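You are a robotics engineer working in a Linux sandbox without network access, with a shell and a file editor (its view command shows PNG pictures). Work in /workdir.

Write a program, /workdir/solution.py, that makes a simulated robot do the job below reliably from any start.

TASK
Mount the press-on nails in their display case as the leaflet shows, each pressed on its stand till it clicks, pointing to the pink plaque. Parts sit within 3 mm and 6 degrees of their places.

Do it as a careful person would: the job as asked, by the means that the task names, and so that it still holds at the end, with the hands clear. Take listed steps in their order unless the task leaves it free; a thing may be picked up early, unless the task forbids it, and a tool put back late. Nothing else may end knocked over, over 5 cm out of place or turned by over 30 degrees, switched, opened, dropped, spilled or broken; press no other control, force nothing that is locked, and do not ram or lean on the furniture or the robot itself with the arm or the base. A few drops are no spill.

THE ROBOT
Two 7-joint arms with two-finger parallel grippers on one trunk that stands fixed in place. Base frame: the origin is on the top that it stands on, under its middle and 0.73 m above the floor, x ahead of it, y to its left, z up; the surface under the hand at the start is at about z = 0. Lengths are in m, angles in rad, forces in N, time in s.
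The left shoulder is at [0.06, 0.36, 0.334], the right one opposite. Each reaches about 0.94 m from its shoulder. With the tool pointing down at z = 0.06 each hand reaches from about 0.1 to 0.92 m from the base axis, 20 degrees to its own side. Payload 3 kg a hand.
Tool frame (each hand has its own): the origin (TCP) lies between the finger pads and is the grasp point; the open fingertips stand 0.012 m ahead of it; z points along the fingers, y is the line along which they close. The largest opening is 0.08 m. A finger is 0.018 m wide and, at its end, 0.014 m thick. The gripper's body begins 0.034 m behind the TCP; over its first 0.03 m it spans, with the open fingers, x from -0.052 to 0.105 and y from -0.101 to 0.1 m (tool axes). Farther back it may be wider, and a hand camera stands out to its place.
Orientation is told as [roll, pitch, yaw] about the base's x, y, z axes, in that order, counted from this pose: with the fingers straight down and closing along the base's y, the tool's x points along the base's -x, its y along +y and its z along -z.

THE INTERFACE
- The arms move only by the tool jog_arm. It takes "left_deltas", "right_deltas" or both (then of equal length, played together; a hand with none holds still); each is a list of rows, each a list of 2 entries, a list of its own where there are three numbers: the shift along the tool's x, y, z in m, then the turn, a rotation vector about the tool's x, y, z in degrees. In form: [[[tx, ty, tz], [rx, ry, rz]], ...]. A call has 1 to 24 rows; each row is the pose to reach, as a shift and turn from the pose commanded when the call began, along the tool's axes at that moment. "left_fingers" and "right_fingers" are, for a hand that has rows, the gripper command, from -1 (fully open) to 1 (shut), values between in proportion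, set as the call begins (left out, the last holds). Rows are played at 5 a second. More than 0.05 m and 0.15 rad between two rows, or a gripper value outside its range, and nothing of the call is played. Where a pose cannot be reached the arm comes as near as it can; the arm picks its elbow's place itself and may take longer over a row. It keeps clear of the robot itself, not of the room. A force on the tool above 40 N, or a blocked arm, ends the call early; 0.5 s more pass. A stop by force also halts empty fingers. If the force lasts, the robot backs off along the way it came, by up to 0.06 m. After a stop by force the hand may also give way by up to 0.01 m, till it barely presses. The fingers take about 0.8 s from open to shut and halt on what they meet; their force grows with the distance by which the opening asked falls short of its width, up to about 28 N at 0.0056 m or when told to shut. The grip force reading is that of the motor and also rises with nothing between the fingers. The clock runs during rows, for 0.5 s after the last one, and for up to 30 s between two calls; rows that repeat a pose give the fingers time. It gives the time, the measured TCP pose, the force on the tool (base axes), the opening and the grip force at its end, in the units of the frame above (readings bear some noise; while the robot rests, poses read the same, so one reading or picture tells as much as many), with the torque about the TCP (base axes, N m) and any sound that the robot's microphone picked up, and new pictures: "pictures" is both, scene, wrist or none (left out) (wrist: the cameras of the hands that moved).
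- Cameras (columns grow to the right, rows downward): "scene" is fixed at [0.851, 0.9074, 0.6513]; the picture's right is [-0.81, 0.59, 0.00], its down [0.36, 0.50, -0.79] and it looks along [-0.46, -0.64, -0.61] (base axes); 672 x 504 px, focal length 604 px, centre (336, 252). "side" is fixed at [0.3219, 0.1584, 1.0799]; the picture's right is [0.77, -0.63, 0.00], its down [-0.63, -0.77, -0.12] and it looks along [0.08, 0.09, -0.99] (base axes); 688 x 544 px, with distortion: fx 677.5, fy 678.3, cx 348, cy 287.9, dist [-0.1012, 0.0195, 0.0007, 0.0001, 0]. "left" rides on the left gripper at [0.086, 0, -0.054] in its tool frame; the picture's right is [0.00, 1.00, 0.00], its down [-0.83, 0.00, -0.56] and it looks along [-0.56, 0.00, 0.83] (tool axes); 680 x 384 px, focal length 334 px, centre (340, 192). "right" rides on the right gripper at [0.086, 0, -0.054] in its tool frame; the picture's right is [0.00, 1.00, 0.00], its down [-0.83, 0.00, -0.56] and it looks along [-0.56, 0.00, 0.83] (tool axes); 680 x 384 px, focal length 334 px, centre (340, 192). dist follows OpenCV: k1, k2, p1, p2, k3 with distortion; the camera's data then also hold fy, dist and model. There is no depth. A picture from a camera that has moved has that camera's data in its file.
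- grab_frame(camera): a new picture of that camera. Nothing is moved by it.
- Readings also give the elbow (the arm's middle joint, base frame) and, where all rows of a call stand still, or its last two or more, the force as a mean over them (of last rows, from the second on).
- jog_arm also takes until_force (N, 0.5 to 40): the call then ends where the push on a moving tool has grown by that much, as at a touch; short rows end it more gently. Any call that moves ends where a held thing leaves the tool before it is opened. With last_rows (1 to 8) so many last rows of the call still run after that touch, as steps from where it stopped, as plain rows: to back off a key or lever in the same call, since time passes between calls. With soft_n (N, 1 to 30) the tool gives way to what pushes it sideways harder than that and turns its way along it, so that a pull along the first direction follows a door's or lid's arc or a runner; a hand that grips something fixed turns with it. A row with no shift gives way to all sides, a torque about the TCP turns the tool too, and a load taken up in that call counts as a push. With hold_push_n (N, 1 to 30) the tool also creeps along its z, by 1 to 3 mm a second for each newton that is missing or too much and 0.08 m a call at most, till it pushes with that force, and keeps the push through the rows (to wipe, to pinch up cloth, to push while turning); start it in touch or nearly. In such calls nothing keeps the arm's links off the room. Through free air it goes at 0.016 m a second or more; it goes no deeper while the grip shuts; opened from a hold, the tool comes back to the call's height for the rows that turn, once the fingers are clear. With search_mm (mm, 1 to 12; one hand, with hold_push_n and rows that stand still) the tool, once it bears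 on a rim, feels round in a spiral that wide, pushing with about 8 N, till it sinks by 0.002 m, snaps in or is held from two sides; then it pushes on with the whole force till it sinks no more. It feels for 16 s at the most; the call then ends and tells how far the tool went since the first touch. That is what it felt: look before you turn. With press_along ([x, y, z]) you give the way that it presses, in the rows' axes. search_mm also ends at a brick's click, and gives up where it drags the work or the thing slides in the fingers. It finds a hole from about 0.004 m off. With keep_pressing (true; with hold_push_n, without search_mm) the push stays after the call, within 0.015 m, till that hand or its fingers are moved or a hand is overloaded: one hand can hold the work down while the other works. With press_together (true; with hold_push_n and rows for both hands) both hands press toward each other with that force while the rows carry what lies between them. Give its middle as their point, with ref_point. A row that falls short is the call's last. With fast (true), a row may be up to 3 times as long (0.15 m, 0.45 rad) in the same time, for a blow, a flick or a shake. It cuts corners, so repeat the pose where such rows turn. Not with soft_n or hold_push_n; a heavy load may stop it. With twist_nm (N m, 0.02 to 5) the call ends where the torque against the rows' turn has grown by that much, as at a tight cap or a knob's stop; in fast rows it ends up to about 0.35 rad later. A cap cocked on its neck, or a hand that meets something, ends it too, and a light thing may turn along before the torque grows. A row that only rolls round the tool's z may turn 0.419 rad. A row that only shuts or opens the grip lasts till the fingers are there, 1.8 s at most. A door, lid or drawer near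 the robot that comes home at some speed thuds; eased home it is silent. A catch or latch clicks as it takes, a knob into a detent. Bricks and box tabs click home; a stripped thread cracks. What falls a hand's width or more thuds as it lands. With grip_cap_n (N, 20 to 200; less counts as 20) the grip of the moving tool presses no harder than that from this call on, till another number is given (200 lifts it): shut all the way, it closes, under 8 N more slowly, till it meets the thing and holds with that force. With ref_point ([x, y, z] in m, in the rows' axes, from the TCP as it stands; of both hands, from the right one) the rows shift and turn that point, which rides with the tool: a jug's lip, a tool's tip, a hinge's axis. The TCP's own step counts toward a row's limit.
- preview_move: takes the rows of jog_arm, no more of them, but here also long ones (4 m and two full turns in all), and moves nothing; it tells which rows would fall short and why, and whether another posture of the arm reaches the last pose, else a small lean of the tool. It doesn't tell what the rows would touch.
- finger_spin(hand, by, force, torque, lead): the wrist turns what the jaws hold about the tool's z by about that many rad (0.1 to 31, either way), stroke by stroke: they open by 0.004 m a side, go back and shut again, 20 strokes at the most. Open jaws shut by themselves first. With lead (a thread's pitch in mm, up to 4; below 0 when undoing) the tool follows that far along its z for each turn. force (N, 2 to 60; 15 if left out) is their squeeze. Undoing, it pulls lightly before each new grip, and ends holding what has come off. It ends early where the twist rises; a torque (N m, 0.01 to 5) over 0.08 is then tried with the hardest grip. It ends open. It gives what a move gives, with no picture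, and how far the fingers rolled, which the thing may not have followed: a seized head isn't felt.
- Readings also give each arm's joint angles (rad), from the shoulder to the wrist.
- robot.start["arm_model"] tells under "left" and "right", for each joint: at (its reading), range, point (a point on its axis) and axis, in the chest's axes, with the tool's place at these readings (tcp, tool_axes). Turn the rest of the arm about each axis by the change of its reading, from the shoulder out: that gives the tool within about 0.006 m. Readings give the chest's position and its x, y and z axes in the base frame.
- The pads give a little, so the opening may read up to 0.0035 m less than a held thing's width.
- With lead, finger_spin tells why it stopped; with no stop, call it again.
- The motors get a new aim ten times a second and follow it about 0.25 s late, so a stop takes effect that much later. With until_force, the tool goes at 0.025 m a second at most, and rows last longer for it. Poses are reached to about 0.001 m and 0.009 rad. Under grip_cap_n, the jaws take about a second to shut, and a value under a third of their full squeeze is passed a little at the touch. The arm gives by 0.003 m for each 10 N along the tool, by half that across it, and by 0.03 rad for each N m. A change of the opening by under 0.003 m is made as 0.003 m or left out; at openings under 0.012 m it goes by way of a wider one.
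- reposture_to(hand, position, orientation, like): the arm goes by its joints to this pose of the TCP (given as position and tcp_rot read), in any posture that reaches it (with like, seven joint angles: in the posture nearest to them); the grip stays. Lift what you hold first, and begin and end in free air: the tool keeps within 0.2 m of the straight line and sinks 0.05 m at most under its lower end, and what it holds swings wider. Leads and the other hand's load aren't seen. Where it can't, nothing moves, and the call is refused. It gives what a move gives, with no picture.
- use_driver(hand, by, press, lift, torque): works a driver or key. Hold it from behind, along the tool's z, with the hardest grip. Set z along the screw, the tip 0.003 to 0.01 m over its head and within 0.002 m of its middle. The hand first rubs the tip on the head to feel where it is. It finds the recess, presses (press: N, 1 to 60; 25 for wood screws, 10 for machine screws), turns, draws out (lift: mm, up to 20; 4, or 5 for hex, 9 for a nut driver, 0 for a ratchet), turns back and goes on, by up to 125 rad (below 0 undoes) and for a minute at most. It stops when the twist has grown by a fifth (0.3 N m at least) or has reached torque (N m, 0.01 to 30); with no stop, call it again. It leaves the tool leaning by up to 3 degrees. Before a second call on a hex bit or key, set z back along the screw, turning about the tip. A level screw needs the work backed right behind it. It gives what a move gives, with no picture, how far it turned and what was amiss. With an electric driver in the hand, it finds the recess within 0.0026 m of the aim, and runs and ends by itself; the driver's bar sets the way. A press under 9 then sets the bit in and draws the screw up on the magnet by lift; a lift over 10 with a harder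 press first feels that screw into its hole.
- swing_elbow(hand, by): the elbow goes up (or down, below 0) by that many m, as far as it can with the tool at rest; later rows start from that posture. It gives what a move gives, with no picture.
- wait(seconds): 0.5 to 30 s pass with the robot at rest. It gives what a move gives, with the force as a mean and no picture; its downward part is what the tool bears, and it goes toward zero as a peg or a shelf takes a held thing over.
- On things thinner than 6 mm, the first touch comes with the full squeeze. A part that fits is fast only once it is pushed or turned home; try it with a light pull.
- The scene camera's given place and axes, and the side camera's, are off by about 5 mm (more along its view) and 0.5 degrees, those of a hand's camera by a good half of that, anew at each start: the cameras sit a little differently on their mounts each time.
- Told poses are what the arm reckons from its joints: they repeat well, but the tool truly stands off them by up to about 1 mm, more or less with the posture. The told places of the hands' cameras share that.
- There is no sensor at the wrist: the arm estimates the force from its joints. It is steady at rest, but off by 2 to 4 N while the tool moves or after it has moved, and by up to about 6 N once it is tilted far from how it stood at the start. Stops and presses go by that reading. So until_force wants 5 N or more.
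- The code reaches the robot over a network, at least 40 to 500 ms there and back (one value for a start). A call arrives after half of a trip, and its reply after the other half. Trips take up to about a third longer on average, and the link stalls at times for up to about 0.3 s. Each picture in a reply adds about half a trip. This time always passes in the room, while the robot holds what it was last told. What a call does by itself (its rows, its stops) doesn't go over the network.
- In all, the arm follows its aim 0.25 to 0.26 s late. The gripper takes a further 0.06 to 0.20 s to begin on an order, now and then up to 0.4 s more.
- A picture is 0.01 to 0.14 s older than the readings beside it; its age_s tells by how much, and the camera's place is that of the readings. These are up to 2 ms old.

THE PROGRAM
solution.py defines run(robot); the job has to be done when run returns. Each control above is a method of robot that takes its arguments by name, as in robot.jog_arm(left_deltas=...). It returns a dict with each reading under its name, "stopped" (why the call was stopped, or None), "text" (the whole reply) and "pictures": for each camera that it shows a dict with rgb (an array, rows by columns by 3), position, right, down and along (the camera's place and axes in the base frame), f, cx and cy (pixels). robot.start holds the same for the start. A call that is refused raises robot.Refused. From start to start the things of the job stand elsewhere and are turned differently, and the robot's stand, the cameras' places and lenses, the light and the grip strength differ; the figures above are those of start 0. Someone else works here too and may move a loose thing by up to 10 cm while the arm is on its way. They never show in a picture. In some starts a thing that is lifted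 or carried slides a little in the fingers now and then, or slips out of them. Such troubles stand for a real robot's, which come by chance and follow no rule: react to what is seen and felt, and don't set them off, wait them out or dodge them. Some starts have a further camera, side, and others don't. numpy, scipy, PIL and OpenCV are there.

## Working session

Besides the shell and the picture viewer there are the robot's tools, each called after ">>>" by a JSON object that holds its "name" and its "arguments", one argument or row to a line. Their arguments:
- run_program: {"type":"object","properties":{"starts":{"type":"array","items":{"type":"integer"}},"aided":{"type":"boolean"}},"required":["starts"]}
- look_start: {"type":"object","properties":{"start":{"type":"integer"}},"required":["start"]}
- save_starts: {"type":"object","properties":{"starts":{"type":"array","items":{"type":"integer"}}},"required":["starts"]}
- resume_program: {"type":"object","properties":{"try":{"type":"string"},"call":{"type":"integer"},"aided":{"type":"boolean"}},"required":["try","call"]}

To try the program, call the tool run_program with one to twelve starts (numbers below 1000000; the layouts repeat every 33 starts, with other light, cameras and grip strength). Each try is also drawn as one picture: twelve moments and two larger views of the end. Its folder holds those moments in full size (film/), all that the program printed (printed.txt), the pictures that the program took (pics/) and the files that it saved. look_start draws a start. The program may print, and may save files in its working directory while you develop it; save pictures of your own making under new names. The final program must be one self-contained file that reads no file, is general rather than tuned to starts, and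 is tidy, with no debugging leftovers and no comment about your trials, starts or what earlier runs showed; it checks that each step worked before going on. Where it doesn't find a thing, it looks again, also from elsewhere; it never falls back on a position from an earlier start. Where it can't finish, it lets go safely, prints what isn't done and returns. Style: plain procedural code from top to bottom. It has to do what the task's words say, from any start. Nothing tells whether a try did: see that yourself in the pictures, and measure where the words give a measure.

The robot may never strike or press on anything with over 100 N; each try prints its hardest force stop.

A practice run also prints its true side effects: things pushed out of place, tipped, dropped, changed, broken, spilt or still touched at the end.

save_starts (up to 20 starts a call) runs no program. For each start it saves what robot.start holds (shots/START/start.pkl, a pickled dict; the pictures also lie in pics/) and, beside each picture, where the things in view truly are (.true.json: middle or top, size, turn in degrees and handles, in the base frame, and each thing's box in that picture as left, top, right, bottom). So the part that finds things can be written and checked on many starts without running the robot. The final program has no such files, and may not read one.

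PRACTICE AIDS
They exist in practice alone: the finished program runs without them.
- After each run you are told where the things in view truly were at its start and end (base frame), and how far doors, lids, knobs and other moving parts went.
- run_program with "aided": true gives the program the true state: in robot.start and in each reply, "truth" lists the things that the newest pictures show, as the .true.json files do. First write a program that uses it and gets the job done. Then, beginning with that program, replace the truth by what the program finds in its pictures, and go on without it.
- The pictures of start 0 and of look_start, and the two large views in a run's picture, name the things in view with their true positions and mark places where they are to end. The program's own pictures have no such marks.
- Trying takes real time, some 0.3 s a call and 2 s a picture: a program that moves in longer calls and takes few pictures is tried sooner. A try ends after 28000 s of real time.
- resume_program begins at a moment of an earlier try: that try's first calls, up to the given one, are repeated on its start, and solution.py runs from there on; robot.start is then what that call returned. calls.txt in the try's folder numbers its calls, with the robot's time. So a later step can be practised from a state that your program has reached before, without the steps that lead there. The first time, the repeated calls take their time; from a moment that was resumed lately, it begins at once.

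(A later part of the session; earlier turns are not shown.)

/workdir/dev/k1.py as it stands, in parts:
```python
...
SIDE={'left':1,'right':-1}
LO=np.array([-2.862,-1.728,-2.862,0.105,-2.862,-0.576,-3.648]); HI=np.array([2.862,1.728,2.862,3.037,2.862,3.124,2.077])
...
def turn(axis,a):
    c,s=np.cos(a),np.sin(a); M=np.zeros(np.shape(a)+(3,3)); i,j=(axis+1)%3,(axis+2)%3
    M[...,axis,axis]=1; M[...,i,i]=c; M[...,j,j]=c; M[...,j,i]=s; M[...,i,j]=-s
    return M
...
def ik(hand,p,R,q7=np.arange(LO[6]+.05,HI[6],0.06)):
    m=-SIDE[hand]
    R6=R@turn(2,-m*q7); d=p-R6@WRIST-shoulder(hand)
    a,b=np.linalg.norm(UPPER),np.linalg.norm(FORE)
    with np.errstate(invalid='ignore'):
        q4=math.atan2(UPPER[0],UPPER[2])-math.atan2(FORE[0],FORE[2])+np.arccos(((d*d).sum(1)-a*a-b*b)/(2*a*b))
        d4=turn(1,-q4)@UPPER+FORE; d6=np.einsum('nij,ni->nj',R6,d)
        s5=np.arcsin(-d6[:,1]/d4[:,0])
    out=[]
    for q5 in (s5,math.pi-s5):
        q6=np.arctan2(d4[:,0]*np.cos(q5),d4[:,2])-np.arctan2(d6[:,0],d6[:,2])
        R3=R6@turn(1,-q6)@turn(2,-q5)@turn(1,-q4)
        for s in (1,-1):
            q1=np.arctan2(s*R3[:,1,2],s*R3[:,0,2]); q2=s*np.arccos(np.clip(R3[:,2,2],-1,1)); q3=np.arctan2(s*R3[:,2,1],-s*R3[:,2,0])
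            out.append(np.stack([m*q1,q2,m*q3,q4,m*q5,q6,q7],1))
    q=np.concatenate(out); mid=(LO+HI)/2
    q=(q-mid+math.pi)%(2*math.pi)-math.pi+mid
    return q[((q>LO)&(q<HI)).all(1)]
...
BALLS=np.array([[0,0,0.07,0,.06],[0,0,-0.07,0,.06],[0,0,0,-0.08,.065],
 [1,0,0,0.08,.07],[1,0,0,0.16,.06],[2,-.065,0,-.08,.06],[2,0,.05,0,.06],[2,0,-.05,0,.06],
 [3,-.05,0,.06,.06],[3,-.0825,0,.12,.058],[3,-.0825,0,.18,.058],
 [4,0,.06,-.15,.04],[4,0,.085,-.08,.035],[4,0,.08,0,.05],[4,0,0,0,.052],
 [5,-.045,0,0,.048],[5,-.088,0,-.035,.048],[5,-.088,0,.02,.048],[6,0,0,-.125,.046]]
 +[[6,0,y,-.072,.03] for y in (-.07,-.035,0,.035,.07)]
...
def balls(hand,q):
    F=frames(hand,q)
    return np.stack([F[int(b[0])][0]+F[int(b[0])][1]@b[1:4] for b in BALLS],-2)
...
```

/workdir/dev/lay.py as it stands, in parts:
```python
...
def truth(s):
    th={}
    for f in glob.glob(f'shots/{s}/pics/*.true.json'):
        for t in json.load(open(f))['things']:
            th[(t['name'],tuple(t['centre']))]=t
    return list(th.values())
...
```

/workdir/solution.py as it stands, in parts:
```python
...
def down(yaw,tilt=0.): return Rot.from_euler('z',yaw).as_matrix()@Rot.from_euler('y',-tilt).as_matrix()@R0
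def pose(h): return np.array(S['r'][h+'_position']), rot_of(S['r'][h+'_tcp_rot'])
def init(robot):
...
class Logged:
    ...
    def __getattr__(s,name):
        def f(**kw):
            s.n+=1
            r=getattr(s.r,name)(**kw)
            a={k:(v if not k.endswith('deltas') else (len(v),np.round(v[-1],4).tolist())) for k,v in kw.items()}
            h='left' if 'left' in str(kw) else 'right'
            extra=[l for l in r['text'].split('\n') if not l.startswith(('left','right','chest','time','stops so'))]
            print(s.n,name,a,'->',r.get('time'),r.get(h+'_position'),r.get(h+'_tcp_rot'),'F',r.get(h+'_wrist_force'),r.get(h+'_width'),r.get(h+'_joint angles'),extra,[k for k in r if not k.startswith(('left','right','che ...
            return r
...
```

View /workdir/dev/a.png

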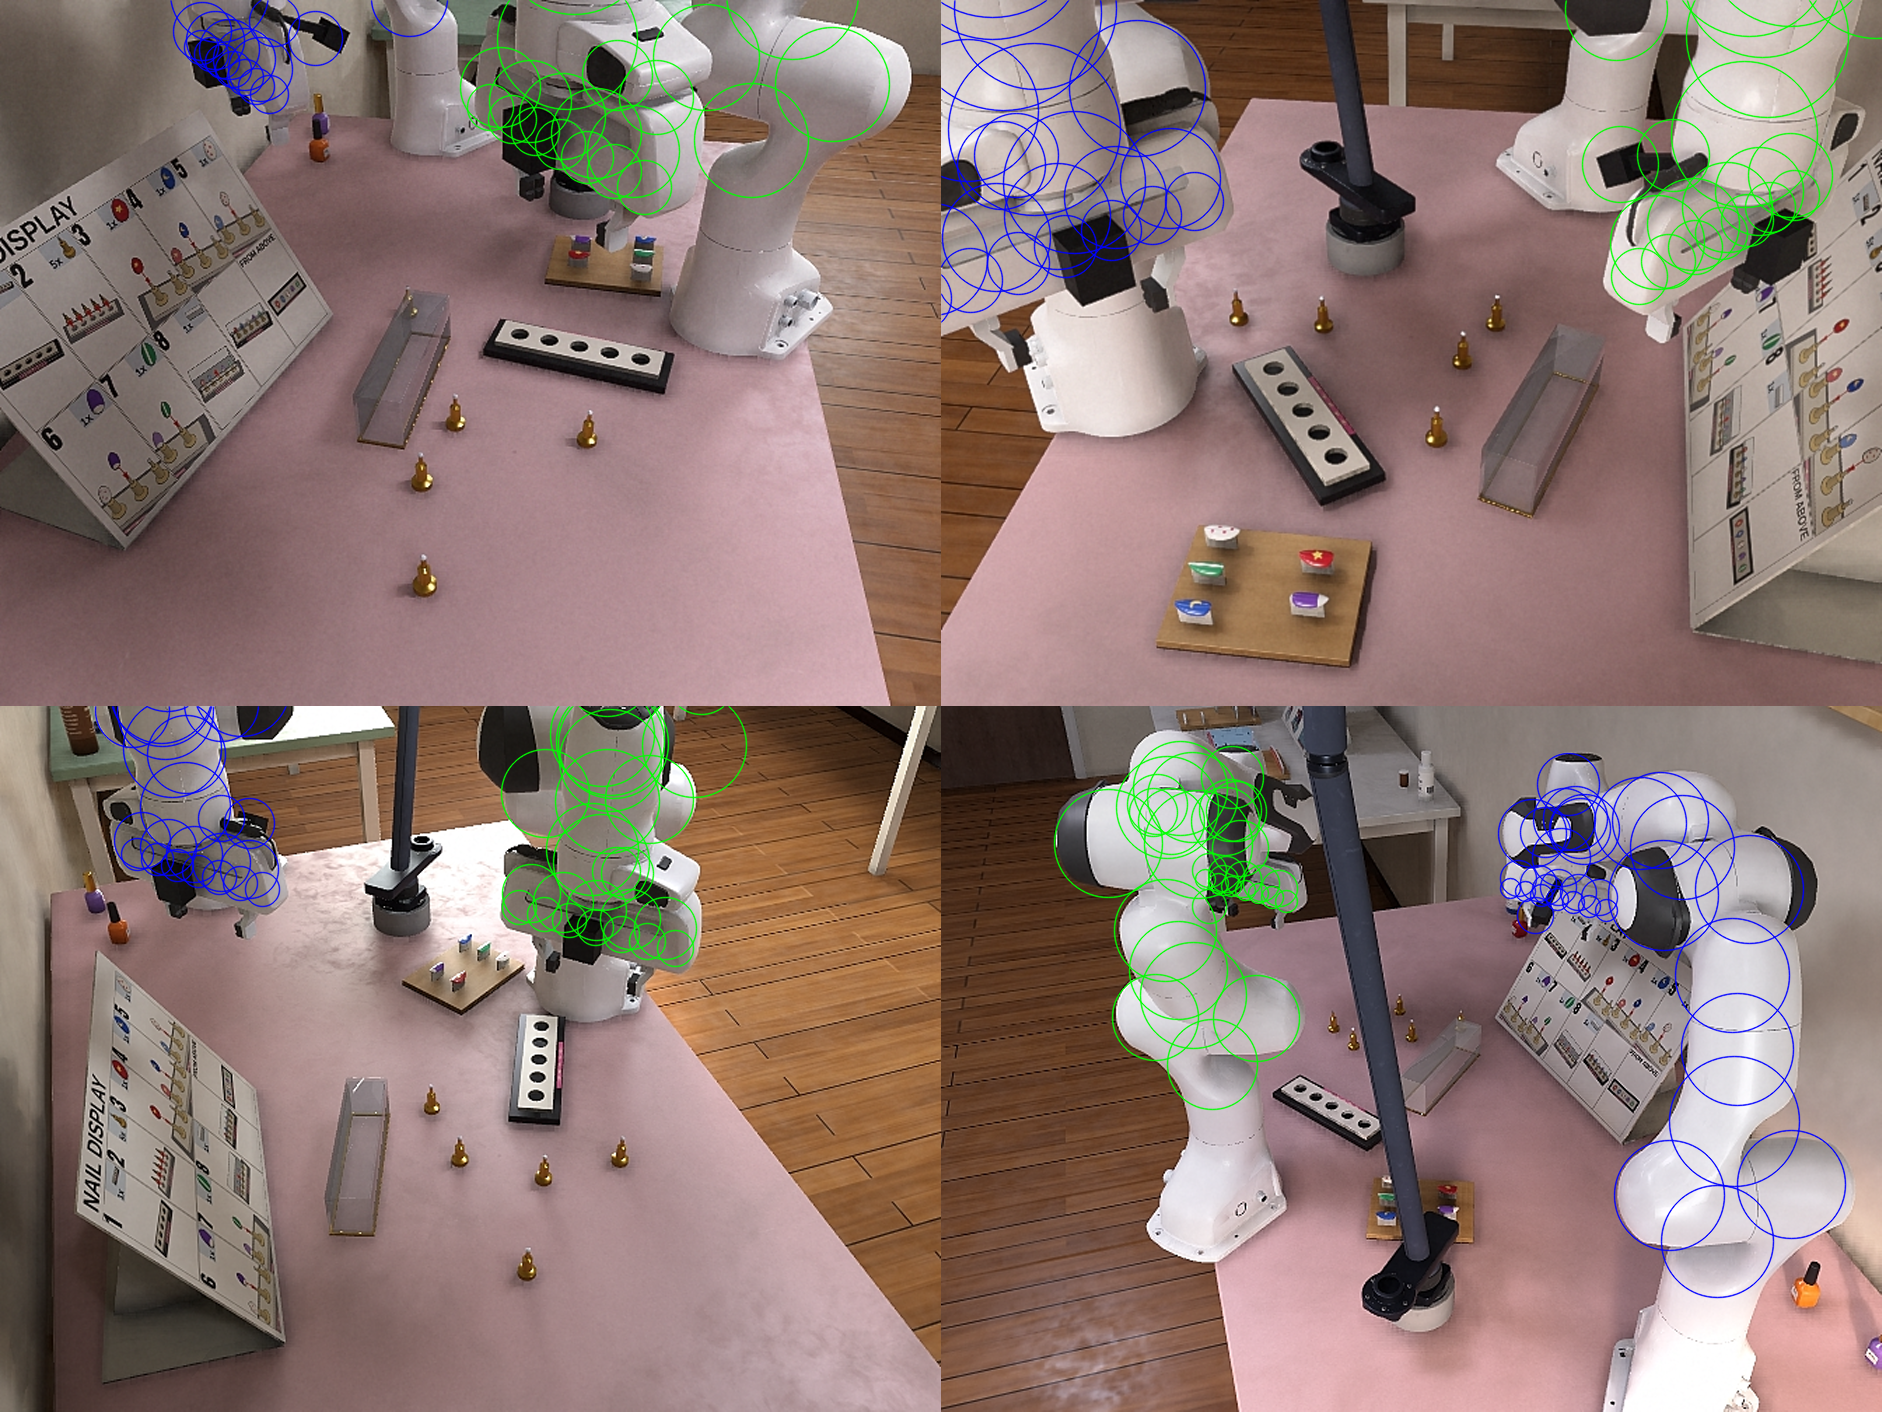

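```bash
cd /workdir && cat > dev/k2.py <<'EOF'
import math, numpy as np, pickle, sys
from k1 import *
import k1
k1.BALLS=BALLS=np.array([[0,0,0.07,0,.06],[0,0,-0.07,0,.06],[0,0,0,-0.08,.06],
 [1,0,0,0.08,.065],[1,0,0,0.16,.058],[2,-.065,0,-.08,.058],[2,0,.05,0,.06],[2,0,-.05,0,.06],
 [3,-.05,0,.06,.06],[3,-.0825,0,.12,.058],[3,-.0825,0,.18,.058],
 [4,0,.06,-.15,.04],[4,0,.085,-.08,.035],[4,0,.08,0,.05],[4,0,0,0,.052],
 [5,-.045,0,0,.048],[5,-.088,0,-.035,.048],[5,-.088,0,.02,.048],[6,0,0,-.125,.046],[6,0,.06,-.125,.032]]
 +[[6,0,y,-.072,.03] for y in (-.07,-.035,0,.035,.07)]
 +[[6,0,y,-.052,.018] for y in (-.083,-.055,-.028,0,.028,.055,.083)]
 +[[6,-.034,0,-.052,.02],[6,-.034,0,-.075,.02],[6,.05,0,-.09,.022],[6,.09,0,-.06,.025]])
RAD=BALLS[:,4]
def fixed():
    b=[]
    for s in (1,-1):
        b+=[[0.06,.36*s,z,r] for z,r in((.03,.075),(.09,.068),(.16,.06),(.22,.06))]+[[-.02,.36*s,.04,.09]]
    b+=[[0,0,.03,.045],[0,0,.07,.04],[.055,0,.1,.025],[-.055,0,.1,.035]]+[[-.2*(z-.1),0,z,.022] for z in np.arange(.1,1.1,.035)]
    return np.array(b)
FIX=fixed()
def box(c,yaw,size):
    R=turn(2,yaw); n=np.vstack([R.T,-R.T[:2]]); d=n@np.array([c[0],c[1],0])+np.array([size[0]/2,size[1]/2,size[2],size[0]/2,size[1]/2])
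    return np.c_[n,d]
def leaf(c,yaw):
    R=turn(2,yaw); n=R@np.array([0,-.866,.5]); p=np.array([c[0],c[1],0])+R@np.array([0,-.0965,0.003])
    return np.vstack([box(c,yaw,(.42,.193,.265)),np.r_[n,n@p]])
def clear(hand,q,others,solids):
    B=balls(hand,q)
    own=np.linalg.norm(B[:,13:,None]-B[:,None,:5],axis=-1)-RAD[13:,None]-RAD[:5]
    o=np.linalg.norm(B[:,4:,None]-others[:,:3],axis=-1)-RAD[4:,None]-others[:,3]
    selfc=np.minimum(own.min((1,2)),o.min((1,2)))
    room=np.min([((B@s[:,:3].T-s[:,3]).max(-1)-RAD).min(-1) for s in solids],0)
    return selfc,room
R0=np.diag([-1.,1,-1])
def tool(yaw,lean): return turn(2,yaw)@turn(1,-lean)@R0
def world(s):
    from lay import truth
    st=pickle.load(open(f'shots/{s}/start.pkl','rb')); sg=np.sign(st['left_position'][1]+st['right_position'][1])
    T=truth(s); n=np.array([1,-sg,0])/2**.5
    sol={'wall':np.array([[*-n,-.56]]),'table':np.array([[0,0,1.,0]])}
    for i,t in enumerate(T):
        if t['name']=='leaflet': sol['leaf']=leaf(t['centre'],np.radians(t['yaw']))
        elif 'tip' not in t['name']: sol[t['name']+(str(i) if 'stand' in t['name'] else '')]=box(t['centre'],np.radians(t['yaw']),t['size'])
    return sg,T,sol
def park(hand,sg):
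    near=SIDE[hand]==sg
    return np.array([-1.57,0,0,2.3,0,.85,-.8]) if near else np.array([-2.5,-.3,0,2.6,0,.85,-.8])
def best(hand,sg,sol,p,yaws,leans,skip=()):
    oh='left' if hand=='right' else 'right'
    others=np.vstack([FIX,np.c_[balls(oh,park(oh,sg)),RAD]])
    out=[]
    for y in yaws:
        for l in leans:
            q=ik(hand,np.array(p),tool(y,l))
            if not len(q): out.append((-1,y,l,None,0,0,0)); continue
            a,b=clear(hand,q,others,[v for k,v in sol.items() if k not in skip])
            lim=np.minimum(q-LO,HI-q).min(1)
            sc=np.minimum(np.minimum(a-.015,b-.003),(lim-.05)*.2)
            i=sc.argmax(); out.append((sc[i],y,l,q[i],a[i],b[i],lim[i]))
    return out
if __name__=='__main__':
  for s in range(33):
    sg,T,sol=world(s); near='left' if sg>0 else 'right'; far='right' if sg>0 else 'left'
    B=[t for t in T if 'base' in t['name']][0]; by=np.radians(B['yaw'])
    line=f'{s:2d} {near[0]}'
    for h in (near,far):
        o=''
        for k,c in enumerate(('red','blue','white','purple','green')):
            t=[t for t in T if c in t['name']][0]; ny=np.radians(t['yaw'])
            hole=np.array(B['centre'][:2])+(k-2)*.038*np.array([np.cos(by),np.sin(by)])
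            r=[]
            for leans in ([0],[-.2,.2],[-.4,.4]):
                a=best(h,sg,sol,[*t['centre'][:2],.031],[ny+np.pi/2,ny-np.pi/2],leans,[k for k in sol if 'stand' in k])
                b=best(h,sg,sol,[*hole,.059],[by+np.pi/2,by-np.pi/2],leans,[k for k in sol if 'stand' in k])
                r.append((max(min(x[0],y[0]) for x,y in zip(a,b)),max(x[0] for x in a),max(x[0] for x in b)))
            r=np.array(r)
            o+='0' if r[0,0]>0 else '1' if r[1,0]>0 else '2' if r[2,0]>0 else 'x' if r[:,1].max()>0 and r[:,2].max()>0 else 'B' if r[:,1].max()>0 else 'R' if r[:,2].max()>0 else '-'
        o+=' '
        for t in T:
            if 'stand' in t['name']:
                a=max(x[0] for x in best(h,sg,sol,[*t['centre'][:2],.028],np.arange(0,6.28,.52),[0]))
                if a>0: o+='0'; continue
                a=max(x[0] for x in best(h,sg,sol,[*t['centre'][:2],.028],np.arange(0,6.28,.52),[-.3,.3]))
                o+='1' if a>0 else '-'
        o+=' '
        for k in range(5):
            hole=np.array(B['centre'][:2])+(k-2)*.038*np.array([np.cos(by),np.sin(by)])
            o+='0' if max(x[0] for x in best(h,sg,sol,[*hole,.042],[by,by+np.pi,by+np.pi/2,by-np.pi/2],[0],[k for k in sol if 'stand' in k]))>0 else '-'
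        t=[t for t in T if 'cover' in t['name']][0]; cy=np.radians(t['yaw']); sk=[k for k in sol if 'stand' in k or 'cover' in k]
        o+=' '+('0' if max(x[0] for x in best(h,sg,sol,[*t['centre'][:2],.05],[cy,cy+np.pi],[0],sk))>0 else '-')+('0' if max(x[0] for x in best(h,sg,sol,[*B['centre'][:2],.064],[by,by+np.pi],[0],sk))>0 else '-')
        line+=' | '+o
    print(line,flush=True)
EOF
time python3 dev/k2.py
```

```text
 0 l | 00000 10001 00000 00 | B0000 11--1 -0000 00
 1 l | R0000 00000 00000 00 | R0000 ---00 00000 00
 2 r | 00000 00000 00000 00 | 0R02R 00000 00000 00
 3 l | 11100 00000 00000 00 | 2x2BB 00-00 ----- 0-
 4 l | 0RR2B 00000 0000- 00 | 1RR2B --0-1 -00-- 00
 5 l | 000R0 00000 00000 00 | 000RB -1--- 00000 00
 6 l | 000R0 00000 00000 00 | 000R0 1-0-1 00000 00
 7 l | 0x001 10000 00000 00 | 0x001 10000 00000 00
 8 r | 00000 01001 00000 00 | RRRRR 11101 00000 00
 9 r | 00000 0-000 00000 -0 | RRRRR 0-100 00000 -0
10 l | 00000 00010 00000 00 | 00000 -0--0 00000 -0
11 r | 00000 00000 00000 00 | RRRRR 10000 00000 00
12 l | 00R02 00000 00000 00 | BB-BB 110-0 ----- 0-
13 l | 00000 00000 00000 00 | 00000 -0-00 00000 00
14 l | 0R00R 00000 00000 00 | 0R00R 00-0- 00000 00
15 r | 00000 00000 00000 00 | RRRRR 10000 00000 00
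16 r | 00000 000-0 00000 00 | RRRRR 000-0 00000 -0
17 l | 000R0 00000 00000 00 | 001R1 0-000 00--- --
18 r | 00000 00000 00000 00 | RR1RR 00100 00000 00
19 r | 00000 10000 00000 00 | 0R0RR 10000 00000 00
20 l | 00000 00000 00000 00 | 11000 ----0 --000 0-
21 r | 0002B 01000 00000 00 | RRRR- 01000 00000 00
22 r | 00000 00000 00000 00 | RR2RR 00100 00000 00
23 l | 00000 00000 00000 00 | B0000 --1-- -0000 -0
24 l | 0R000 00000 00000 00 | 0R000 --0-1 00000 00
25 l | 00100 00000 00000 00 | 00xBB 1010- 0000- 00
26 r | 00000 00010 00000 00 | RRRRR 00010 000-- 00
27 l | 0R000 00000 00000 00 | 0R000 ----- 00000 00
28 l | 0R00x 00000 00000 0- | 0R00x -10-0 00000 0-
29 l | 000R0 00000 00000 00 | 000R0 --0-- 00000 00
30 r | 00000 000-0 00000 00 | RRRRR 000-0 00000 00
31 r | 00000 00001 00000 00 | RRRRR 00001 0000- 00
32 l | 00000 00000 00000 00 | 00000 10100 00000 00
real	1m22.861s
user	1m19.269s
sys	0m1.867s
```

```bash
cd /workdir && cat > dev/k3.py <<'EOF'
from k2 import *
def why(h,sol,x):
    if x[3] is None: return 'noik'
    B=balls(h,x[3]); d={k:((B@s[:,:3].T-s[:,3]).max(-1)-RAD).min() for k,s in sol.items() if 'stand' not in k}
    k=min(d,key=d.get)
    return f'[self {x[4]*1e3:.0f} {k[-5:]} {d[k]*1e3:.0f} lim {x[6]:.2f}]'
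for s,cs in {1:'r',3:'rb',4:'bwg',5:'p',6:'p',7:'b',12:'w',14:'bg',17:'p',21:'g',24:'b',27:'b',28:'bg',29:'p'}.items():
    sg,T,sol=world(s); h='left' if sg>0 else 'right'
    B=[t for t in T if 'base' in t['name']][0]; by=np.radians(B['yaw'])
    for k,c in enumerate(('red','blue','white','purple','green')):
        if c[0] not in cs: continue
        t=[t for t in T if c in t['name']][0]; ny=np.radians(t['yaw'])
        hole=np.array(B['centre'][:2])+(k-2)*.038*np.array([np.cos(by),np.sin(by)])
        a=best(h,sg,sol,[*t['centre'][:2],.031],[ny+np.pi/2,ny-np.pi/2],[0],[k for k in sol if 'stand' in k])
        b=best(h,sg,sol,[*hole,.059],[by+np.pi/2,by-np.pi/2],[0],[k for k in sol if 'stand' in k])
        print(s,c,t['centre'][:2],*[why(h,sol,x)+'>'+why(h,sol,y) for x,y in zip(a,b)],sep='  ')
EOF
python3 dev/k3.py
```

```text
1  red  [0.302, 0.08]  [self 153 cover -3 lim 0.27]>[self 77 cover 23 lim 0.17]  [self 129 cover -3 lim 0.17]>[self 121 cover 26 lim 0.25]
3  red  [0.265, -0.063]  [self 117 cover 53 lim 0.58]>[self 7 cover 66 lim 0.08]  [self 123 cover 53 lim 0.41]>[self 7 cover 66 lim 0.03]
3  blue  [0.167, -0.014]  [self 15 table 63 lim 0.35]>[self 30  base 70 lim 0.15]  [self 15 table 63 lim 0.34]>[self 30  base 70 lim 0.14]
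4  blue  [0.04, 0.145]  [self 11 table 63 lim 0.22]>[self 69  base 70 lim 0.30]  [self 11 table 63 lim 0.21]>[self 69  base 70 lim 0.30]
4  white  [0.061, 0.222]  [self -25  base 53 lim 0.04]>[self 36  base 70 lim 0.16]  [self -25  base 53 lim 0.06]>[self 36  base 70 lim 0.16]
4  green  [0.049, 0.184]  [self 10 table 63 lim 0.07]>[self -17  base 70 lim 0.01]  [self 10 table 63 lim 0.12]>[self -17  base 70 lim 0.01]
5  purple  [0.157, 0.033]  [self -16 table 63 lim 0.21]>[self 110 cover 53 lim 0.30]  [self -16 table 63 lim 0.19]>[self 60 cover 53 lim 0.30]
6  purple  [0.16, 0.051]  [self -8 table 63 lim 0.23]>[self 63  base 70 lim 0.28]  [self -8 table 63 lim 0.07]>[self 63  base 70 lim 0.29]
7  blue  [0.114, -0.047]  [self -32 table 63 lim 0.03]>[self 121 cover 23 lim 0.27]  [self -3 table 63 lim 0.17]>[self 117 cover 26 lim 0.23]
12  white  [0.257, 0.105]  [self 107 cover -3 lim 0.27]>[self 154  base 70 lim 0.41]  [self 107 cover -3 lim 0.28]>[self 153  base 70 lim 0.44]
14  blue  [0.107, 0.057]  [self -43  base 44 lim 0.17]>[self 115 cover 34 lim 0.21]  [self -43  base 44 lim 0.01]>[self 120  base 70 lim 0.26]
14  green  [0.137, 0.083]  [self -8  base 44 lim 0.16]>[self 155 cover 26 lim 0.20]  [self -8  base 44 lim 0.18]>[self 141  base 70 lim 0.33]
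17  purple  [0.116, 0.073]  [self -13 table 63 lim 0.06]>[self 129  base 70 lim 0.29]  [self -13 table 63 lim 0.20]>[self 131  base 70 lim 0.30]
21  green  [0.381, -0.463]  [self 153 block 31 lim 0.26]>[self -21  base 70 lim 0.01]  [self 84 block 31 lim 0.30]>[self -21  base 70 lim 0.02]
24  blue  [0.134, 0.079]  [self -9  base 44 lim 0.20]>[self 112 cover 33 lim 0.28]  [self -9  base 44 lim 0.16]>[self 121 cover 26 lim 0.26]
27  blue  [0.125, 0.082]  [self -14  base 44 lim 0.10]>[self 131 cover 36 lim 0.23]  [self -14  base 44 lim 0.16]>[self 131 cover 36 lim 0.24]
28  blue  [0.115, -0.012]  [self -12 table 63 lim 0.37]>[self 53  base 70 lim 0.14]  [self -12 table 63 lim 0.33]>[self -2  base 70 lim 0.02]
28  green  [0.149, 0.009]  [self -10  base 45 lim 0.16]>[self 74  base 70 lim 0.19]  [self -10 table 63 lim 0.17]>[self 28  base 70 lim 0.18]
29  purple  [0.153, 0.037]  [self -15 cover 16 lim 0.27]>[self 151 cover 54 lim 0.50]  [self -15 cover 32 lim 0.17]>[self 153  base 70 lim 0.47]
```

```bash
cd /workdir && mkdir -p src
cat > src/a_arm.py <<'EOF'
import math

import cv2
import numpy as np
from scipy import ndimage, optimize
from scipy.sparse.csgraph import dijkstra
from scipy.spatial.transform import Rotation

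# ---------------------------------------------------------------- the robot

SIDE = {"left": 1, "right": -1}
OTHER = {"left": "right", "right": "left"}
LOW = np.array([-2.862, -1.728, -2.862, 0.105, -2.862, -0.576, -3.648])
HIGH = np.array([2.862, 1.728, 2.862, 3.037, 2.862, 3.124, 2.077])
UPPER_ARM = np.array([0.0825, 0, 0.316])
FOREARM = np.array([-0.0825, 0, 0.384])
WRIST = np.array([-0.088, 0, 0.2072])
DOWNWARD = np.diag([-1.0, 1.0, -1.0])
UP = np.array([0.0, 0.0, 1.0])

# Balls that fill an arm: link, place in the link's axes, radius.
ARM_BALLS = np.array(
    [[0, 0, 0.07, 0, 0.06], [0, 0, -0.07, 0, 0.06], [0, 0, 0, -0.08, 0.06], [1, 0, 0, 0.08, 0.065],
     [1, 0, 0, 0.16, 0.058], [2, -0.065, 0, -0.08, 0.058], [2, 0, 0.05, 0, 0.06], [2, 0, -0.05, 0, 0.06],
     [3, -0.05, 0, 0.06, 0.06], [3, -0.0825, 0, 0.12, 0.058], [3, -0.0825, 0, 0.18, 0.058],
     [4, 0, 0.06, -0.15, 0.04], [4, 0, 0.085, -0.08, 0.035], [4, 0, 0.08, 0, 0.05], [4, 0, 0, 0, 0.052],
     [5, -0.045, 0, 0, 0.048], [5, -0.088, 0, -0.035, 0.048], [5, -0.088, 0, 0.02, 0.048],
     [6, 0, 0, -0.125, 0.046], [6, 0, 0.06, -0.125, 0.032], [6, -0.034, 0, -0.052, 0.02],
     [6, -0.034, 0, -0.075, 0.02], [6, 0.05, 0, -0.09, 0.022], [6, 0.09, 0, -0.06, 0.025]]
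    + [[6, 0, y, -0.072, 0.03] for y in np.linspace(-0.07, 0.07, 5)]
    + [[6, 0, y, -0.052, 0.018] for y in np.linspace(-0.083, 0.083, 7)])
# Balls that fill the arms' feet and the mast between them: place, radius.
TRUNK_BALLS = np.array(
    [[x, 0.36 * side, z, radius] for side in (1, -1) for x, z, radius in
     ((0.06, 0.03, 0.075), (0.06, 0.09, 0.068), (0.06, 0.16, 0.06), (0.06, 0.22, 0.06), (-0.02, 0.04, 0.09))]
    + [[0, 0, 0.03, 0.045], [0, 0, 0.07, 0.04], [0.055, 0, 0.1, 0.025], [-0.055, 0, 0.1, 0.035]]
    + [[0.02 - 0.2 * z, 0, z, 0.022] for z in np.arange(0.1, 1.1, 0.035)])

state = {}


def turn(axis, angle):
    """Rotation matrices about a coordinate axis."""
    cos, sin = np.cos(angle), np.sin(angle)
    i, j = (axis + 1) % 3, (axis + 2) % 3
    matrix = np.zeros(np.shape(angle) + (3, 3))
    matrix[..., axis, axis] = 1
    matrix[..., i, i] = matrix[..., j, j] = cos
    matrix[..., j, i] = sin
    matrix[..., i, j] = -sin
    return matrix


def wrap(angle):
    return (angle + math.pi) % (2 * math.pi) - math.pi


def tool_axes(yaw, lean=0.0):
    """The tool's axes, pointing down; a positive lean raises the camera's side."""
    return turn(2, yaw) @ turn(1, lean) @ DOWNWARD


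def shoulder(hand):
    return np.array([0.06, 0.36 * SIDE[hand], 0.334])


def link_frames(hand, joints):
    """Origin and axes of the seven links; the last is the tool."""
    axes = [np.eye(3)]
    for i in range(7):
        angle = joints[..., i]
        axes.append(axes[-1] @ (turn(1, angle) if i % 2 else turn(2, -SIDE[hand] * angle)))
    root = shoulder(hand) + 0 * axes[1][..., 0]
    elbow = root + axes[3] @ UPPER_ARM
    wrist = elbow + axes[4] @ FOREARM
    return list(zip([root, root, elbow, elbow, wrist, wrist, wrist + axes[6] @ WRIST], axes[1:]))


def postures(hand, place, axes):
    """The joint angles that give this tool pose, for many angles of the last joint."""
    sign = -SIDE[hand]
    q7 = np.arange(LOW[6] + 0.03, HIGH[6], 0.05)
    sixth = axes @ turn(2, -sign * q7)
    span = place - sixth @ WRIST - shoulder(hand)
    a, b = np.linalg.norm(UPPER_ARM), np.linalg.norm(FOREARM)
    bend = math.atan2(UPPER_ARM[0], UPPER_ARM[2]) - math.atan2(FOREARM[0], FOREARM[2])
    with np.errstate(invalid="ignore"):
        q4 = bend + np.arccos(((span ** 2).sum(1) - a * a - b * b) / (2 * a * b))
        span4 = turn(1, -q4) @ UPPER_ARM + FOREARM
        span6 = np.einsum("nij,ni->nj", sixth, span)
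        twist = np.arcsin(-span6[:, 1] / span4[:, 0])
    found = []
    for q5 in (twist, math.pi - twist):
        q6 = np.arctan2(span4[:, 0] * np.cos(q5), span4[:, 2]) - np.arctan2(span6[:, 0], span6[:, 2])
        third = sixth @ turn(1, -q6) @ turn(2, -q5) @ turn(1, -q4)
        for s in (1, -1):
            q1 = np.arctan2(s * third[:, 1, 2], s * third[:, 0, 2])
            q2 = s * np.arccos(np.clip(third[:, 2, 2], -1, 1))
            q3 = np.arctan2(s * third[:, 2, 1], -s * third[:, 2, 0])
            found.append(np.stack([sign * q1, q2, sign * q3, q4, sign * q5, q6, q7], 1))
    middle = (LOW + HIGH) / 2
    joints = middle + wrap(np.concatenate(found) - middle)
    return joints[((joints > LOW) & (joints < HIGH)).all(1)]


def arm_balls(hand, joints, balls=ARM_BALLS):
    frames = link_frames(hand, joints)
    return np.concatenate([origin[..., None, :] + balls[balls[:, 0] == i, 1:4] @ axes.swapaxes(-1, -2)
                           for i, (origin, axes) in enumerate(frames)], -2)


def gaps(centres, radii, others, other_radii):
    """For each posture, the smallest gap between two sets of balls."""
    squares = ((centres ** 2).sum(-1)[..., None] + (others ** 2).sum(-1)[..., None, :]
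               - 2 * centres @ others.swapaxes(-1, -2))
    return (np.sqrt(np.abs(squares)) - radii[:, None] - other_radii).min((-1, -2))


def own_gap(hand, joints):
    """For each posture, how far the arm stays from the rest of the robot."""
    centres, radii = arm_balls(hand, joints), ARM_BALLS[:, 4]
    others = np.vstack([TRUNK_BALLS[:, :3], arm_balls(OTHER[hand], joints_of(OTHER[hand]))])
    return np.minimum(gaps(centres[:, 4:], radii[4:], others, np.r_[TRUNK_BALLS[:, 3], radii]),
                      gaps(centres[:, 13:], radii[13:], centres[:, :5], radii[:5]))


def joints_of(hand):
    return np.array(state["reading"][hand + "_joint angles"])


def pose_of(hand):
    reading = state["reading"]
    axes = Rotation.from_euler("xyz", reading[hand + "_tcp_rot"]).as_matrix() @ DOWNWARD
    return np.array(reading[hand + "_position"]), axes


def width_of(hand):
    return state["reading"][hand + "_width"]
EOF
cat > dev/probe.py <<'EOF'

def run(robot):
    import pickle
    state['reading']=dict(robot.start)
    def rep(h,q):
        p,R=link_frames(h,np.array(q))[6]
        r=robot.reposture_to(hand=h,position=p.tolist(),orientation=Rotation.from_matrix(R@DOWNWARD).as_euler('xyz').tolist(),like=list(map(float,q)))
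        state['reading'].update(r); print(h,r['stopped'],r[h+'_joint angles'])
    q=joints_of('right'); q[1]=-.3; q[3]=2.0; rep('right',q)
    q[1]=-.5; q[3]=2.6; q[0]=0.3; rep('right',q)
    h='left'; p0,R0=pose_of(h); rng=np.random.default_rng(1); out=[]
    while len(out)<260:
        a=rng.uniform(-1.6,1.6) if len(out)%2 else rng.uniform(-1.7,.6)
        c=np.array([0,0]) if len(out)%2 else np.array([.06,.36])
        p=np.r_[c+rng.uniform(.09,.24)*np.array([np.cos(a),np.sin(a)]),rng.choice([.031,.059])]
        yaw=rng.uniform(-3.14,3.14); R=tool_axes(yaw)
        q=postures(h,p,R)
        if not len(q): continue
        g=own_gap(h,q); i=g.argmax()
        if not -.045<g[i]<.05: continue
        t=robot.preview_move(left_deltas=[[(R0.T@(p-p0)).tolist(),np.degrees(Rotation.from_matrix(R0.T@R).as_rotvec()).tolist()]])['text']
        out.append((p,yaw,g[i],q[i],t))
    pickle.dump((out,state['reading']),open('probe.pkl','wb'))
EOF
cat src/a_arm.py dev/probe.py > solution.py
```

```text
(no output)
```

>>> {"name": "run_program", "arguments": {
  "starts": [5]
}}

```text
start 5: the program ran to its end; ended at 21 s after 262 calls; force stops 0; side effects: none; picture: runs/018_start5/film.png
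truly, at the start (base frame, m): nail display base middle [0.29, 0.327, 0.011], turned 79.0 degrees; nail stand middle [0.479, 0.4, 0.023], turned -66.0 degrees; nail stand middle [0.556, 0.316, 0.023], turned -55.0 degrees; nail stand middle [0.51, 0.464, 0.023], turned -155.0 degrees; nail stand middle [0.63, 0.248, 0.023], turned 124.0 degrees; nail stand middle [0.626, 0.382, 0.023], turned -57.0 degrees; clear cover middle [0.47, 0.208, 0.034], turned 179.0 degrees; red nail tip middle [0.195, 0.055, 0.03], turned -155.0 degrees; blue nail tip middle [0.101, 0.11, 0.03], turned -155.0 degrees; white nail tip middle [0.175, 0.141, 0.03], turned 25.0 degrees; purple nail tip middle [0.157, 0.033, 0.03], turned 25.0 degrees; green nail tip middle [0.137, 0.127, 0.031], turned -155.0 degrees; leaflet middle [0.655, -0.022, 0.133], turned -125.0 degrees
truly, at the end (base frame, m): nail display base middle [0.29, 0.327, 0.011], turned 79.0 degrees; nail stand middle [0.479, 0.4, 0.023], turned -66.0 degrees; nail stand middle [0.556, 0.316, 0.023], turned -55.0 degrees; nail stand middle [0.51, 0.464, 0.023], turned -155.0 degrees; nail stand middle [0.63, 0.248, 0.023], turned 124.0 degrees; nail stand middle [0.626, 0.382, 0.023], turned -57.0 degrees; clear cover middle [0.47, 0.208, 0.034], turned 179.0 degrees; red nail tip middle [0.195, 0.055, 0.03], turned -155.0 degrees; blue nail tip middle [0.101, 0.11, 0.03], turned -155.0 degrees; white nail tip middle [0.175, 0.141, 0.03], turned 25.0 degrees; purple nail tip middle [0.157, 0.033, 0.03], turned 25.0 degrees; green nail tip middle [0.137, 0.127, 0.031], turned -155.0 degrees; nail polish bottle middle [0.265, -0.47, 0.037], turned -149.0 degrees; leaflet middle [0.655, -0.022, 0.133], turned -125.0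 degrees
right None [0.606, -0.3, 0.066, 2.002, -0.017, 1.138, 0.675]
right None [0.29, -0.499, 0.059, 2.601, -0.014, 1.136, 0.675]
```

```bash
cd /workdir && python3 - <<'EOF'
import pickle,collections,re,numpy as np
out,rd=pickle.load(open('runs/018_start5/probe.pkl','rb'))
c=collections.Counter(re.sub(r'[\d.]+','#',o[4]) for o in out)
for k,v in c.most_common(12): print(v,k[:420])
for par in (1,0):
    o=sorted(out[par::2],key=lambda o:o[2])
    print(' '.join('%d%s'%(x[2]*1e3,'Y' if 'every row' in x[4] else 'y' if 'nother posture' in x[4] and 'no clear' not in x[4].lower() else '-') for x in o))
EOF
```

```text
83 left hand would fall short: row # (row #: the arm would meet the robot's body; short by # m and # rad; another posture of the arm reaches the last pose)
42 left hand would fall short: row # (row #: joint #, # at its end (# is at the shoulder); short by # m and # rad; no clear posture reaches the last pose from here)
32 left hand would fall short: row # (row #: the arm would meet the robot's body; short by # m and # rad; no clear posture reaches the last pose from here; it does with the tool turned by [#, #, #] rad about the base axes)
25 left hand would fall short: row # (row #: joint #, # at its end (# is at the shoulder); short by # m and # rad; another posture of the arm reaches the last pose)
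22 left hand would fall short: row # (row #: the arm would meet the robot's body; short by # m and # rad; no clear posture reaches the last pose from here)
15 left hand would fall short: row # (row #: the arm would meet the robot's body; short by # m and # rad; no clear posture reaches the last pose from here; it does with the tool turned by [-#, #, #] rad about the base axes)
14 left hand would fall short: row # (row #: joint #, # at its end (# is at the shoulder); short by # m and # rad; no clear posture reaches the last pose from here; it does with the tool turned by [-#, #, #] rad about the base axes)
7 left hand would fall short: row # (row #: joint #, # at its end (# is at the shoulder); short by # m and # rad; no clear posture reaches the last pose from here; it does with the tool turned by [#, #, #] rad about the base axes)
5 left hand would fall short: row # (row #: joint # at its end (# is at the shoulder); short by # m and # rad; no clear posture reaches the last pose from here; it does with the tool turned by [#, #, #] rad about the base axes)
4 left hand would fall short: row # (row #: the arm would meet the robot's body; short by # m and # rad; no clear posture reaches the last pose from here; it does with the tool turned by [#, -#, #] rad about the base axes)
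4 left hand would fall short: row # (row #: joint # at its end (# is at the shoulder); short by # m and # rad; another posture of the arm reaches the last pose)
2 left hand would fall short: row # (row #: the arm would meet the robot's body; short by # m and # rad; no clear posture reaches the last pose from here; it does with the tool turned by [-#, -#, #] rad about the base axes)
-36- -34y -32y -31- -30- -29y -28- -27- -27- -26- -25- -24- -23- -23- -22y -21- -20y -20y -19y -19y -19- -17- -17y -17- -16- -16y -14y -14- -14- -12y -12y -11- -10- -8y -7- -6- -5y -5y -5y -4y -4- -4y -4y -3- -3y -3y -3- -3y 0y 0- 0- 0- 0y 1y 1- 1y 3y 4y 5y 5y 5y 5y 5- 6y 6- 6y 7y 7- 7y 7- 8y 9y 10y 11- 12- 13y 13- 13- 14y 14y 14y 14y 15- 15y 16y 16- 17y 17y 18y 20y 21y 21y 24- 24- 25- 26y 28y 28y 28y 28y 29- 29y 29y 29y 30y 30y 30y 34y 35y 37y 38y 38y 40y 41y 42y 43y 44y 46y 47y 47y 47y 48y 48y 48y 48Y 48y 49y 49y 49y 49y
-40- -40- -39- -39- -35- -35- -34- -31- -31- -29- -28- -28- -27- -26- -25- -25- -20- -20- -19- -19- -18- -17- -15- -13- -12- -12- -11- -11- -11- -10- -10- -10- -9- -9- -9- -9- -9- -8- -8- -7- -7- -7- -5- -5- -5- -4- -4- -3- -3- -3- -2- -2- 0- 0- 0- 1- 1- 2- 2- 2- 3- 5- 6- 6- 7y 7- 8- 8- 9- 9- 10- 12- 12- 13- 14- 15y 16- 16- 17- 17- 18- 19- 19- 20- 20- 24- 24- 27- 27- 27- 28- 29y 29- 29- 29- 29y 31- 31- 31- 31- 32- 32y 33y 34- 34y 34y 35y 36- 37y 38- 38y 39- 39y 40- 40y 41- 41y 42y 43- 45y 45y 46y 47y 47y 47y 47y 48y 49y 49y 49y
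```

```bash
cd /workdir && cat > dev/pa.py <<'EOF'
import sys; sys.path.insert(0,'src')
from a_arm import *
import pickle, re
out,rd=pickle.load(open('runs/018_start5/probe.pkl','rb')); state['reading']=rd
ok=lambda x:'every row' in x[4] or 'another posture' in x[4]
im=np.full((700,1400,3),255,np.uint8)
for j,par in enumerate((1,0)):
    c=np.array([0,0]) if par else np.array([.06,.36])
    P=lambda p:(int(j*700+250+(p[0]-c[0])*1300),int(350-(p[1]-c[1])*1300))
    for b in TRUNK_BALLS:
        if b[2]<.2 and np.linalg.norm(b[:2]-c)<.2: cv2.circle(im,P(b),int(b[3]*1300),(150,150,150),1)
    for x in out[par::2]:
        p,yaw=x[:2]; y=np.array([-np.sin(yaw),np.cos(yaw),0]); f=np.array([np.cos(yaw),np.sin(yaw),0])
        col=(0,160,0) if ok(x) else (0,0,255)
        cv2.line(im,P(p-y*.01),P(p+y*.01),col,2); cv2.line(im,P(p),P(p-f*.006),col,1)
        cv2.putText(im,'%d'%(x[2]*1e3),P(p+[.004,.004,0]),0,.35,col)
cv2.imwrite('dev/a.png',im)
# which pair limits the ones that fail although the gap is positive
for x in sorted(out,key=lambda x:-x[2]):
    if not ok(x) and x[2]>0.012:
        B=arm_balls('left',x[3]); r=ARM_BALLS[:,4]
        d=np.linalg.norm(B[4:,None]-TRUNK_BALLS[:,:3],axis=-1)-r[4:,None]-TRUNK_BALLS[:,3]; i,k=np.unravel_index(d.argmin(),d.shape)
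        e=np.linalg.norm(B[13:,None]-B[:5],axis=-1)-r[13:,None]-r[:5]; i2,k2=np.unravel_index(e.argmin(),e.shape)
        print(x[0].round(3),'gap %d'%(x[2]*1e3),'trunk',i+4,k,int(d.min()*1e3),'own',i2+13,k2,int(e.min()*1e3),x[3].round(2))
EOF
python3 dev/pa.py
```

```text
[0.216 0.247 0.059] gap 43 trunk 29 1 43 own 16 0 75 [-2.86 -0.17 -2.56  2.86  2.55 -0.16 -3.37]
[0.129 0.178 0.059] gap 41 trunk 29 1 41 own 16 1 79 [ 0.89  0.17  0.53  2.85  2.6  -0.17 -3.52]
[0.184 0.226 0.059] gap 40 trunk 24 1 40 own 17 2 75 [ 0.66  0.16  0.3   2.85  2.84 -0.15  1.38]
[0.256 0.365 0.031] gap 39 trunk 28 1 39 own 16 1 64 [-0.71  0.23  0.25  2.95 -2.07  0.06 -2.62]
[0.201 0.289 0.059] gap 38 trunk 20 1 38 own 17 2 49 [ 0.73  0.11 -0.53  2.96 -2.61 -0.11 -0.62]
[0.104 0.161 0.059] gap 36 trunk 35 1 36 own 14 0 47 [ 2.28  0.27 -1.28  3.01 -1.79 -0.26 -3.22]
[0.217 0.438 0.059] gap 34 trunk 28 1 34 own 16 0 40 [ 0.17  0.11 -1.05  3.03 -2.07 -0.11 -2.42]
[0.111 0.183 0.059] gap 32 trunk 23 1 32 own 13 1 46 [ 0.86  0.15  0.73  2.92  2.39 -0.15 -2.72]
[0.145 0.232 0.031] gap 31 trunk 20 1 31 own 16 2 46 [ 0.74  0.23  0.02  2.92 -2.75  0.01 -0.72]
[0.142 0.235 0.059] gap 31 trunk 24 1 31 own 16 1 40 [-1.85 -0.08  2.5   3.01 -2.49 -0.08 -0.37]
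[0.202 0.313 0.059] gap 31 trunk 20 1 31 own 17 2 41 [ 0.06  0.09  0.55  2.99  2.59 -0.09  0.53]
[0.195 0.214 0.059] gap 31 trunk 23 1 31 own 16 0 82 [ 1.16  0.18 -0.55  2.84 -2.57 -0.18 -3.52]
[0.172 0.228 0.031] gap 29 trunk 24 1 29 own 16 1 46 [ 0.21  0.22  0.23  2.97 -2.27  0.07 -0.42]
[0.255 0.335 0.059] gap 29 trunk 29 1 29 own 16 0 50 [ 0.92  0.19 -1.16  3.   -1.93 -0.19 -0.02]
[0.23  0.278 0.059] gap 29 trunk 29 1 29 own 16 0 77 [ 0.72  0.16 -0.46  2.85 -2.66 -0.16  0.58]
[ 0.137 -0.195  0.059] gap 29 trunk 29 6 29 own 14 0 340 [-2.41 -0.65 -2.48  2.13 -0.72  0.6   1.03]
[0.219 0.317 0.031] gap 28 trunk 28 1 28 own 16 2 57 [ 0.05  0.24 -0.01  2.9  -2.69 -0.01 -1.47]
[0.248 0.276 0.031] gap 27 trunk 23 1 27 own 16 2 98 [ 0.45  0.29  0.14  2.78  2.68 -0.09 -2.27]
[0.22  0.369 0.031] gap 27 trunk 28 1 27 own 16 2 52 [ 0.26  0.23 -0.03  2.93  2.61  0.01  0.08]
[0.237 0.437 0.059] gap 27 trunk 23 1 27 own 13 0 73 [ 2.35 -0.17 -2.51  2.87  2.49 -0.17 -2.67]
[ 0.093 -0.175  0.059] gap 25 trunk 10 23 33 own 13 1 306 [-1.32 -0.48  2.86  2.25  0.3   0.45  0.63]
[0.068 0.192 0.059] gap 24 trunk 35 1 24 own 16 1 38 [-1.05 -0.1   2.15  3.04 -2.14 -0.1  -3.57]
[ 0.    -0.139  0.059] gap 24 trunk 29 12 24 own 14 0 286 [-2.08 -0.48 -2.59  2.34 -0.59  0.45 -1.47]
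[0.205 0.407 0.059] gap 24 trunk 28 1 24 own 16 0 42 [ 0.01  0.09 -0.66  3.   -2.48 -0.09 -1.77]
[0.167 0.239 0.059] gap 24 trunk 24 1 24 own 16 0 46 [ 1.22  0.1  -0.72  2.99 -2.42 -0.1   1.18]
[0.255 0.401 0.059] gap 20 trunk 23 1 20 own 16 0 62 [ 0.43  0.19 -0.97  2.93 -2.13 -0.19  1.73]
[0.227 0.279 0.031] gap 20 trunk 35 1 20 own 16 1 43 [-0.44  0.23  0.43  2.98 -2.09  0.11 -3.32]
[0.186 0.305 0.059] gap 19 trunk 20 1 19 own 17 2 29 [ 0.66  0.07 -0.59  3.03 -2.56 -0.07 -0.62]
[0.178 0.238 0.059] gap 19 trunk 23 1 19 own 17 2 62 [-2.55 -0.13 -2.75  2.9   2.74 -0.13 -3.17]
[0.154 0.262 0.031] gap 18 trunk 20 1 18 own 16 1 24 [ 0.28  0.21  0.17  3.   -2.62  0.07 -0.42]
[0.203 0.25  0.031] gap 17 trunk 24 1 17 own 16 1 58 [ 0.09  0.22  0.16  2.95 -2.26  0.04 -0.02]
[0.069 0.223 0.059] gap 17 trunk 20 1 17 own 17 2 29 [ 1.69  0.07 -0.46  3.01 -2.68 -0.07 -0.82]
[0.213 0.272 0.031] gap 16 trunk 28 1 16 own 16 0 20 [ 2.45 -0.26 -2.46  3.03 -2.07  0.18 -3.57]
[0.034 0.18  0.031] gap 16 trunk 35 1 16 own 13 2 26 [ 2.73  0.24 -0.52  3.    2.08  0.14 -0.22]
[0.17  0.222 0.059] gap 16 trunk 35 1 16 own 19 2 47 [ 1.41  0.13 -0.87  2.98 -2.26 -0.13 -2.52]
[0.01  0.213 0.031] gap 15 trunk 20 4 15 own 16 2 48 [ 1.57  0.23  0.04  2.93 -2.64  0.02  0.03]
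[0.176 0.206 0.059] gap 14 trunk 23 1 14 own 23 2 85 [ 0.75  0.17  0.3   2.82  2.83 -0.17 -2.72]
[0.046 0.185 0.059] gap 13 trunk 23 1 13 own 16 0 54 [ 2.09  0.13 -0.76  2.96 -2.36 -0.13  1.58]
[0.025 0.184 0.059] gap 13 trunk 35 1 13 own 19 2 46 [ 2.18  0.14 -0.71  2.93 -2.41 -0.14 -2.72]
[0.156 0.266 0.031] gap 13 trunk 20 1 13 own 16 1 19 [ 0.19  0.21  0.21  3.01 -2.59  0.08 -1.12]
[0.067 0.229 0.059] gap 12 trunk 20 1 12 own 17 2 23 [ 1.37  0.07  0.4   3.02  2.75 -0.07  0.93]
[0.221 0.288 0.059] gap 12 trunk 35 1 12 own 19 2 45 [ 0.99  0.12 -0.96  3.   -2.17 -0.12 -2.72]
[ 0.003 -0.135  0.059] gap 12 trunk 23 12 12 own 14 0 284 [-2.01 -0.45 -2.65  2.36 -0.52  0.43 -0.07]
```

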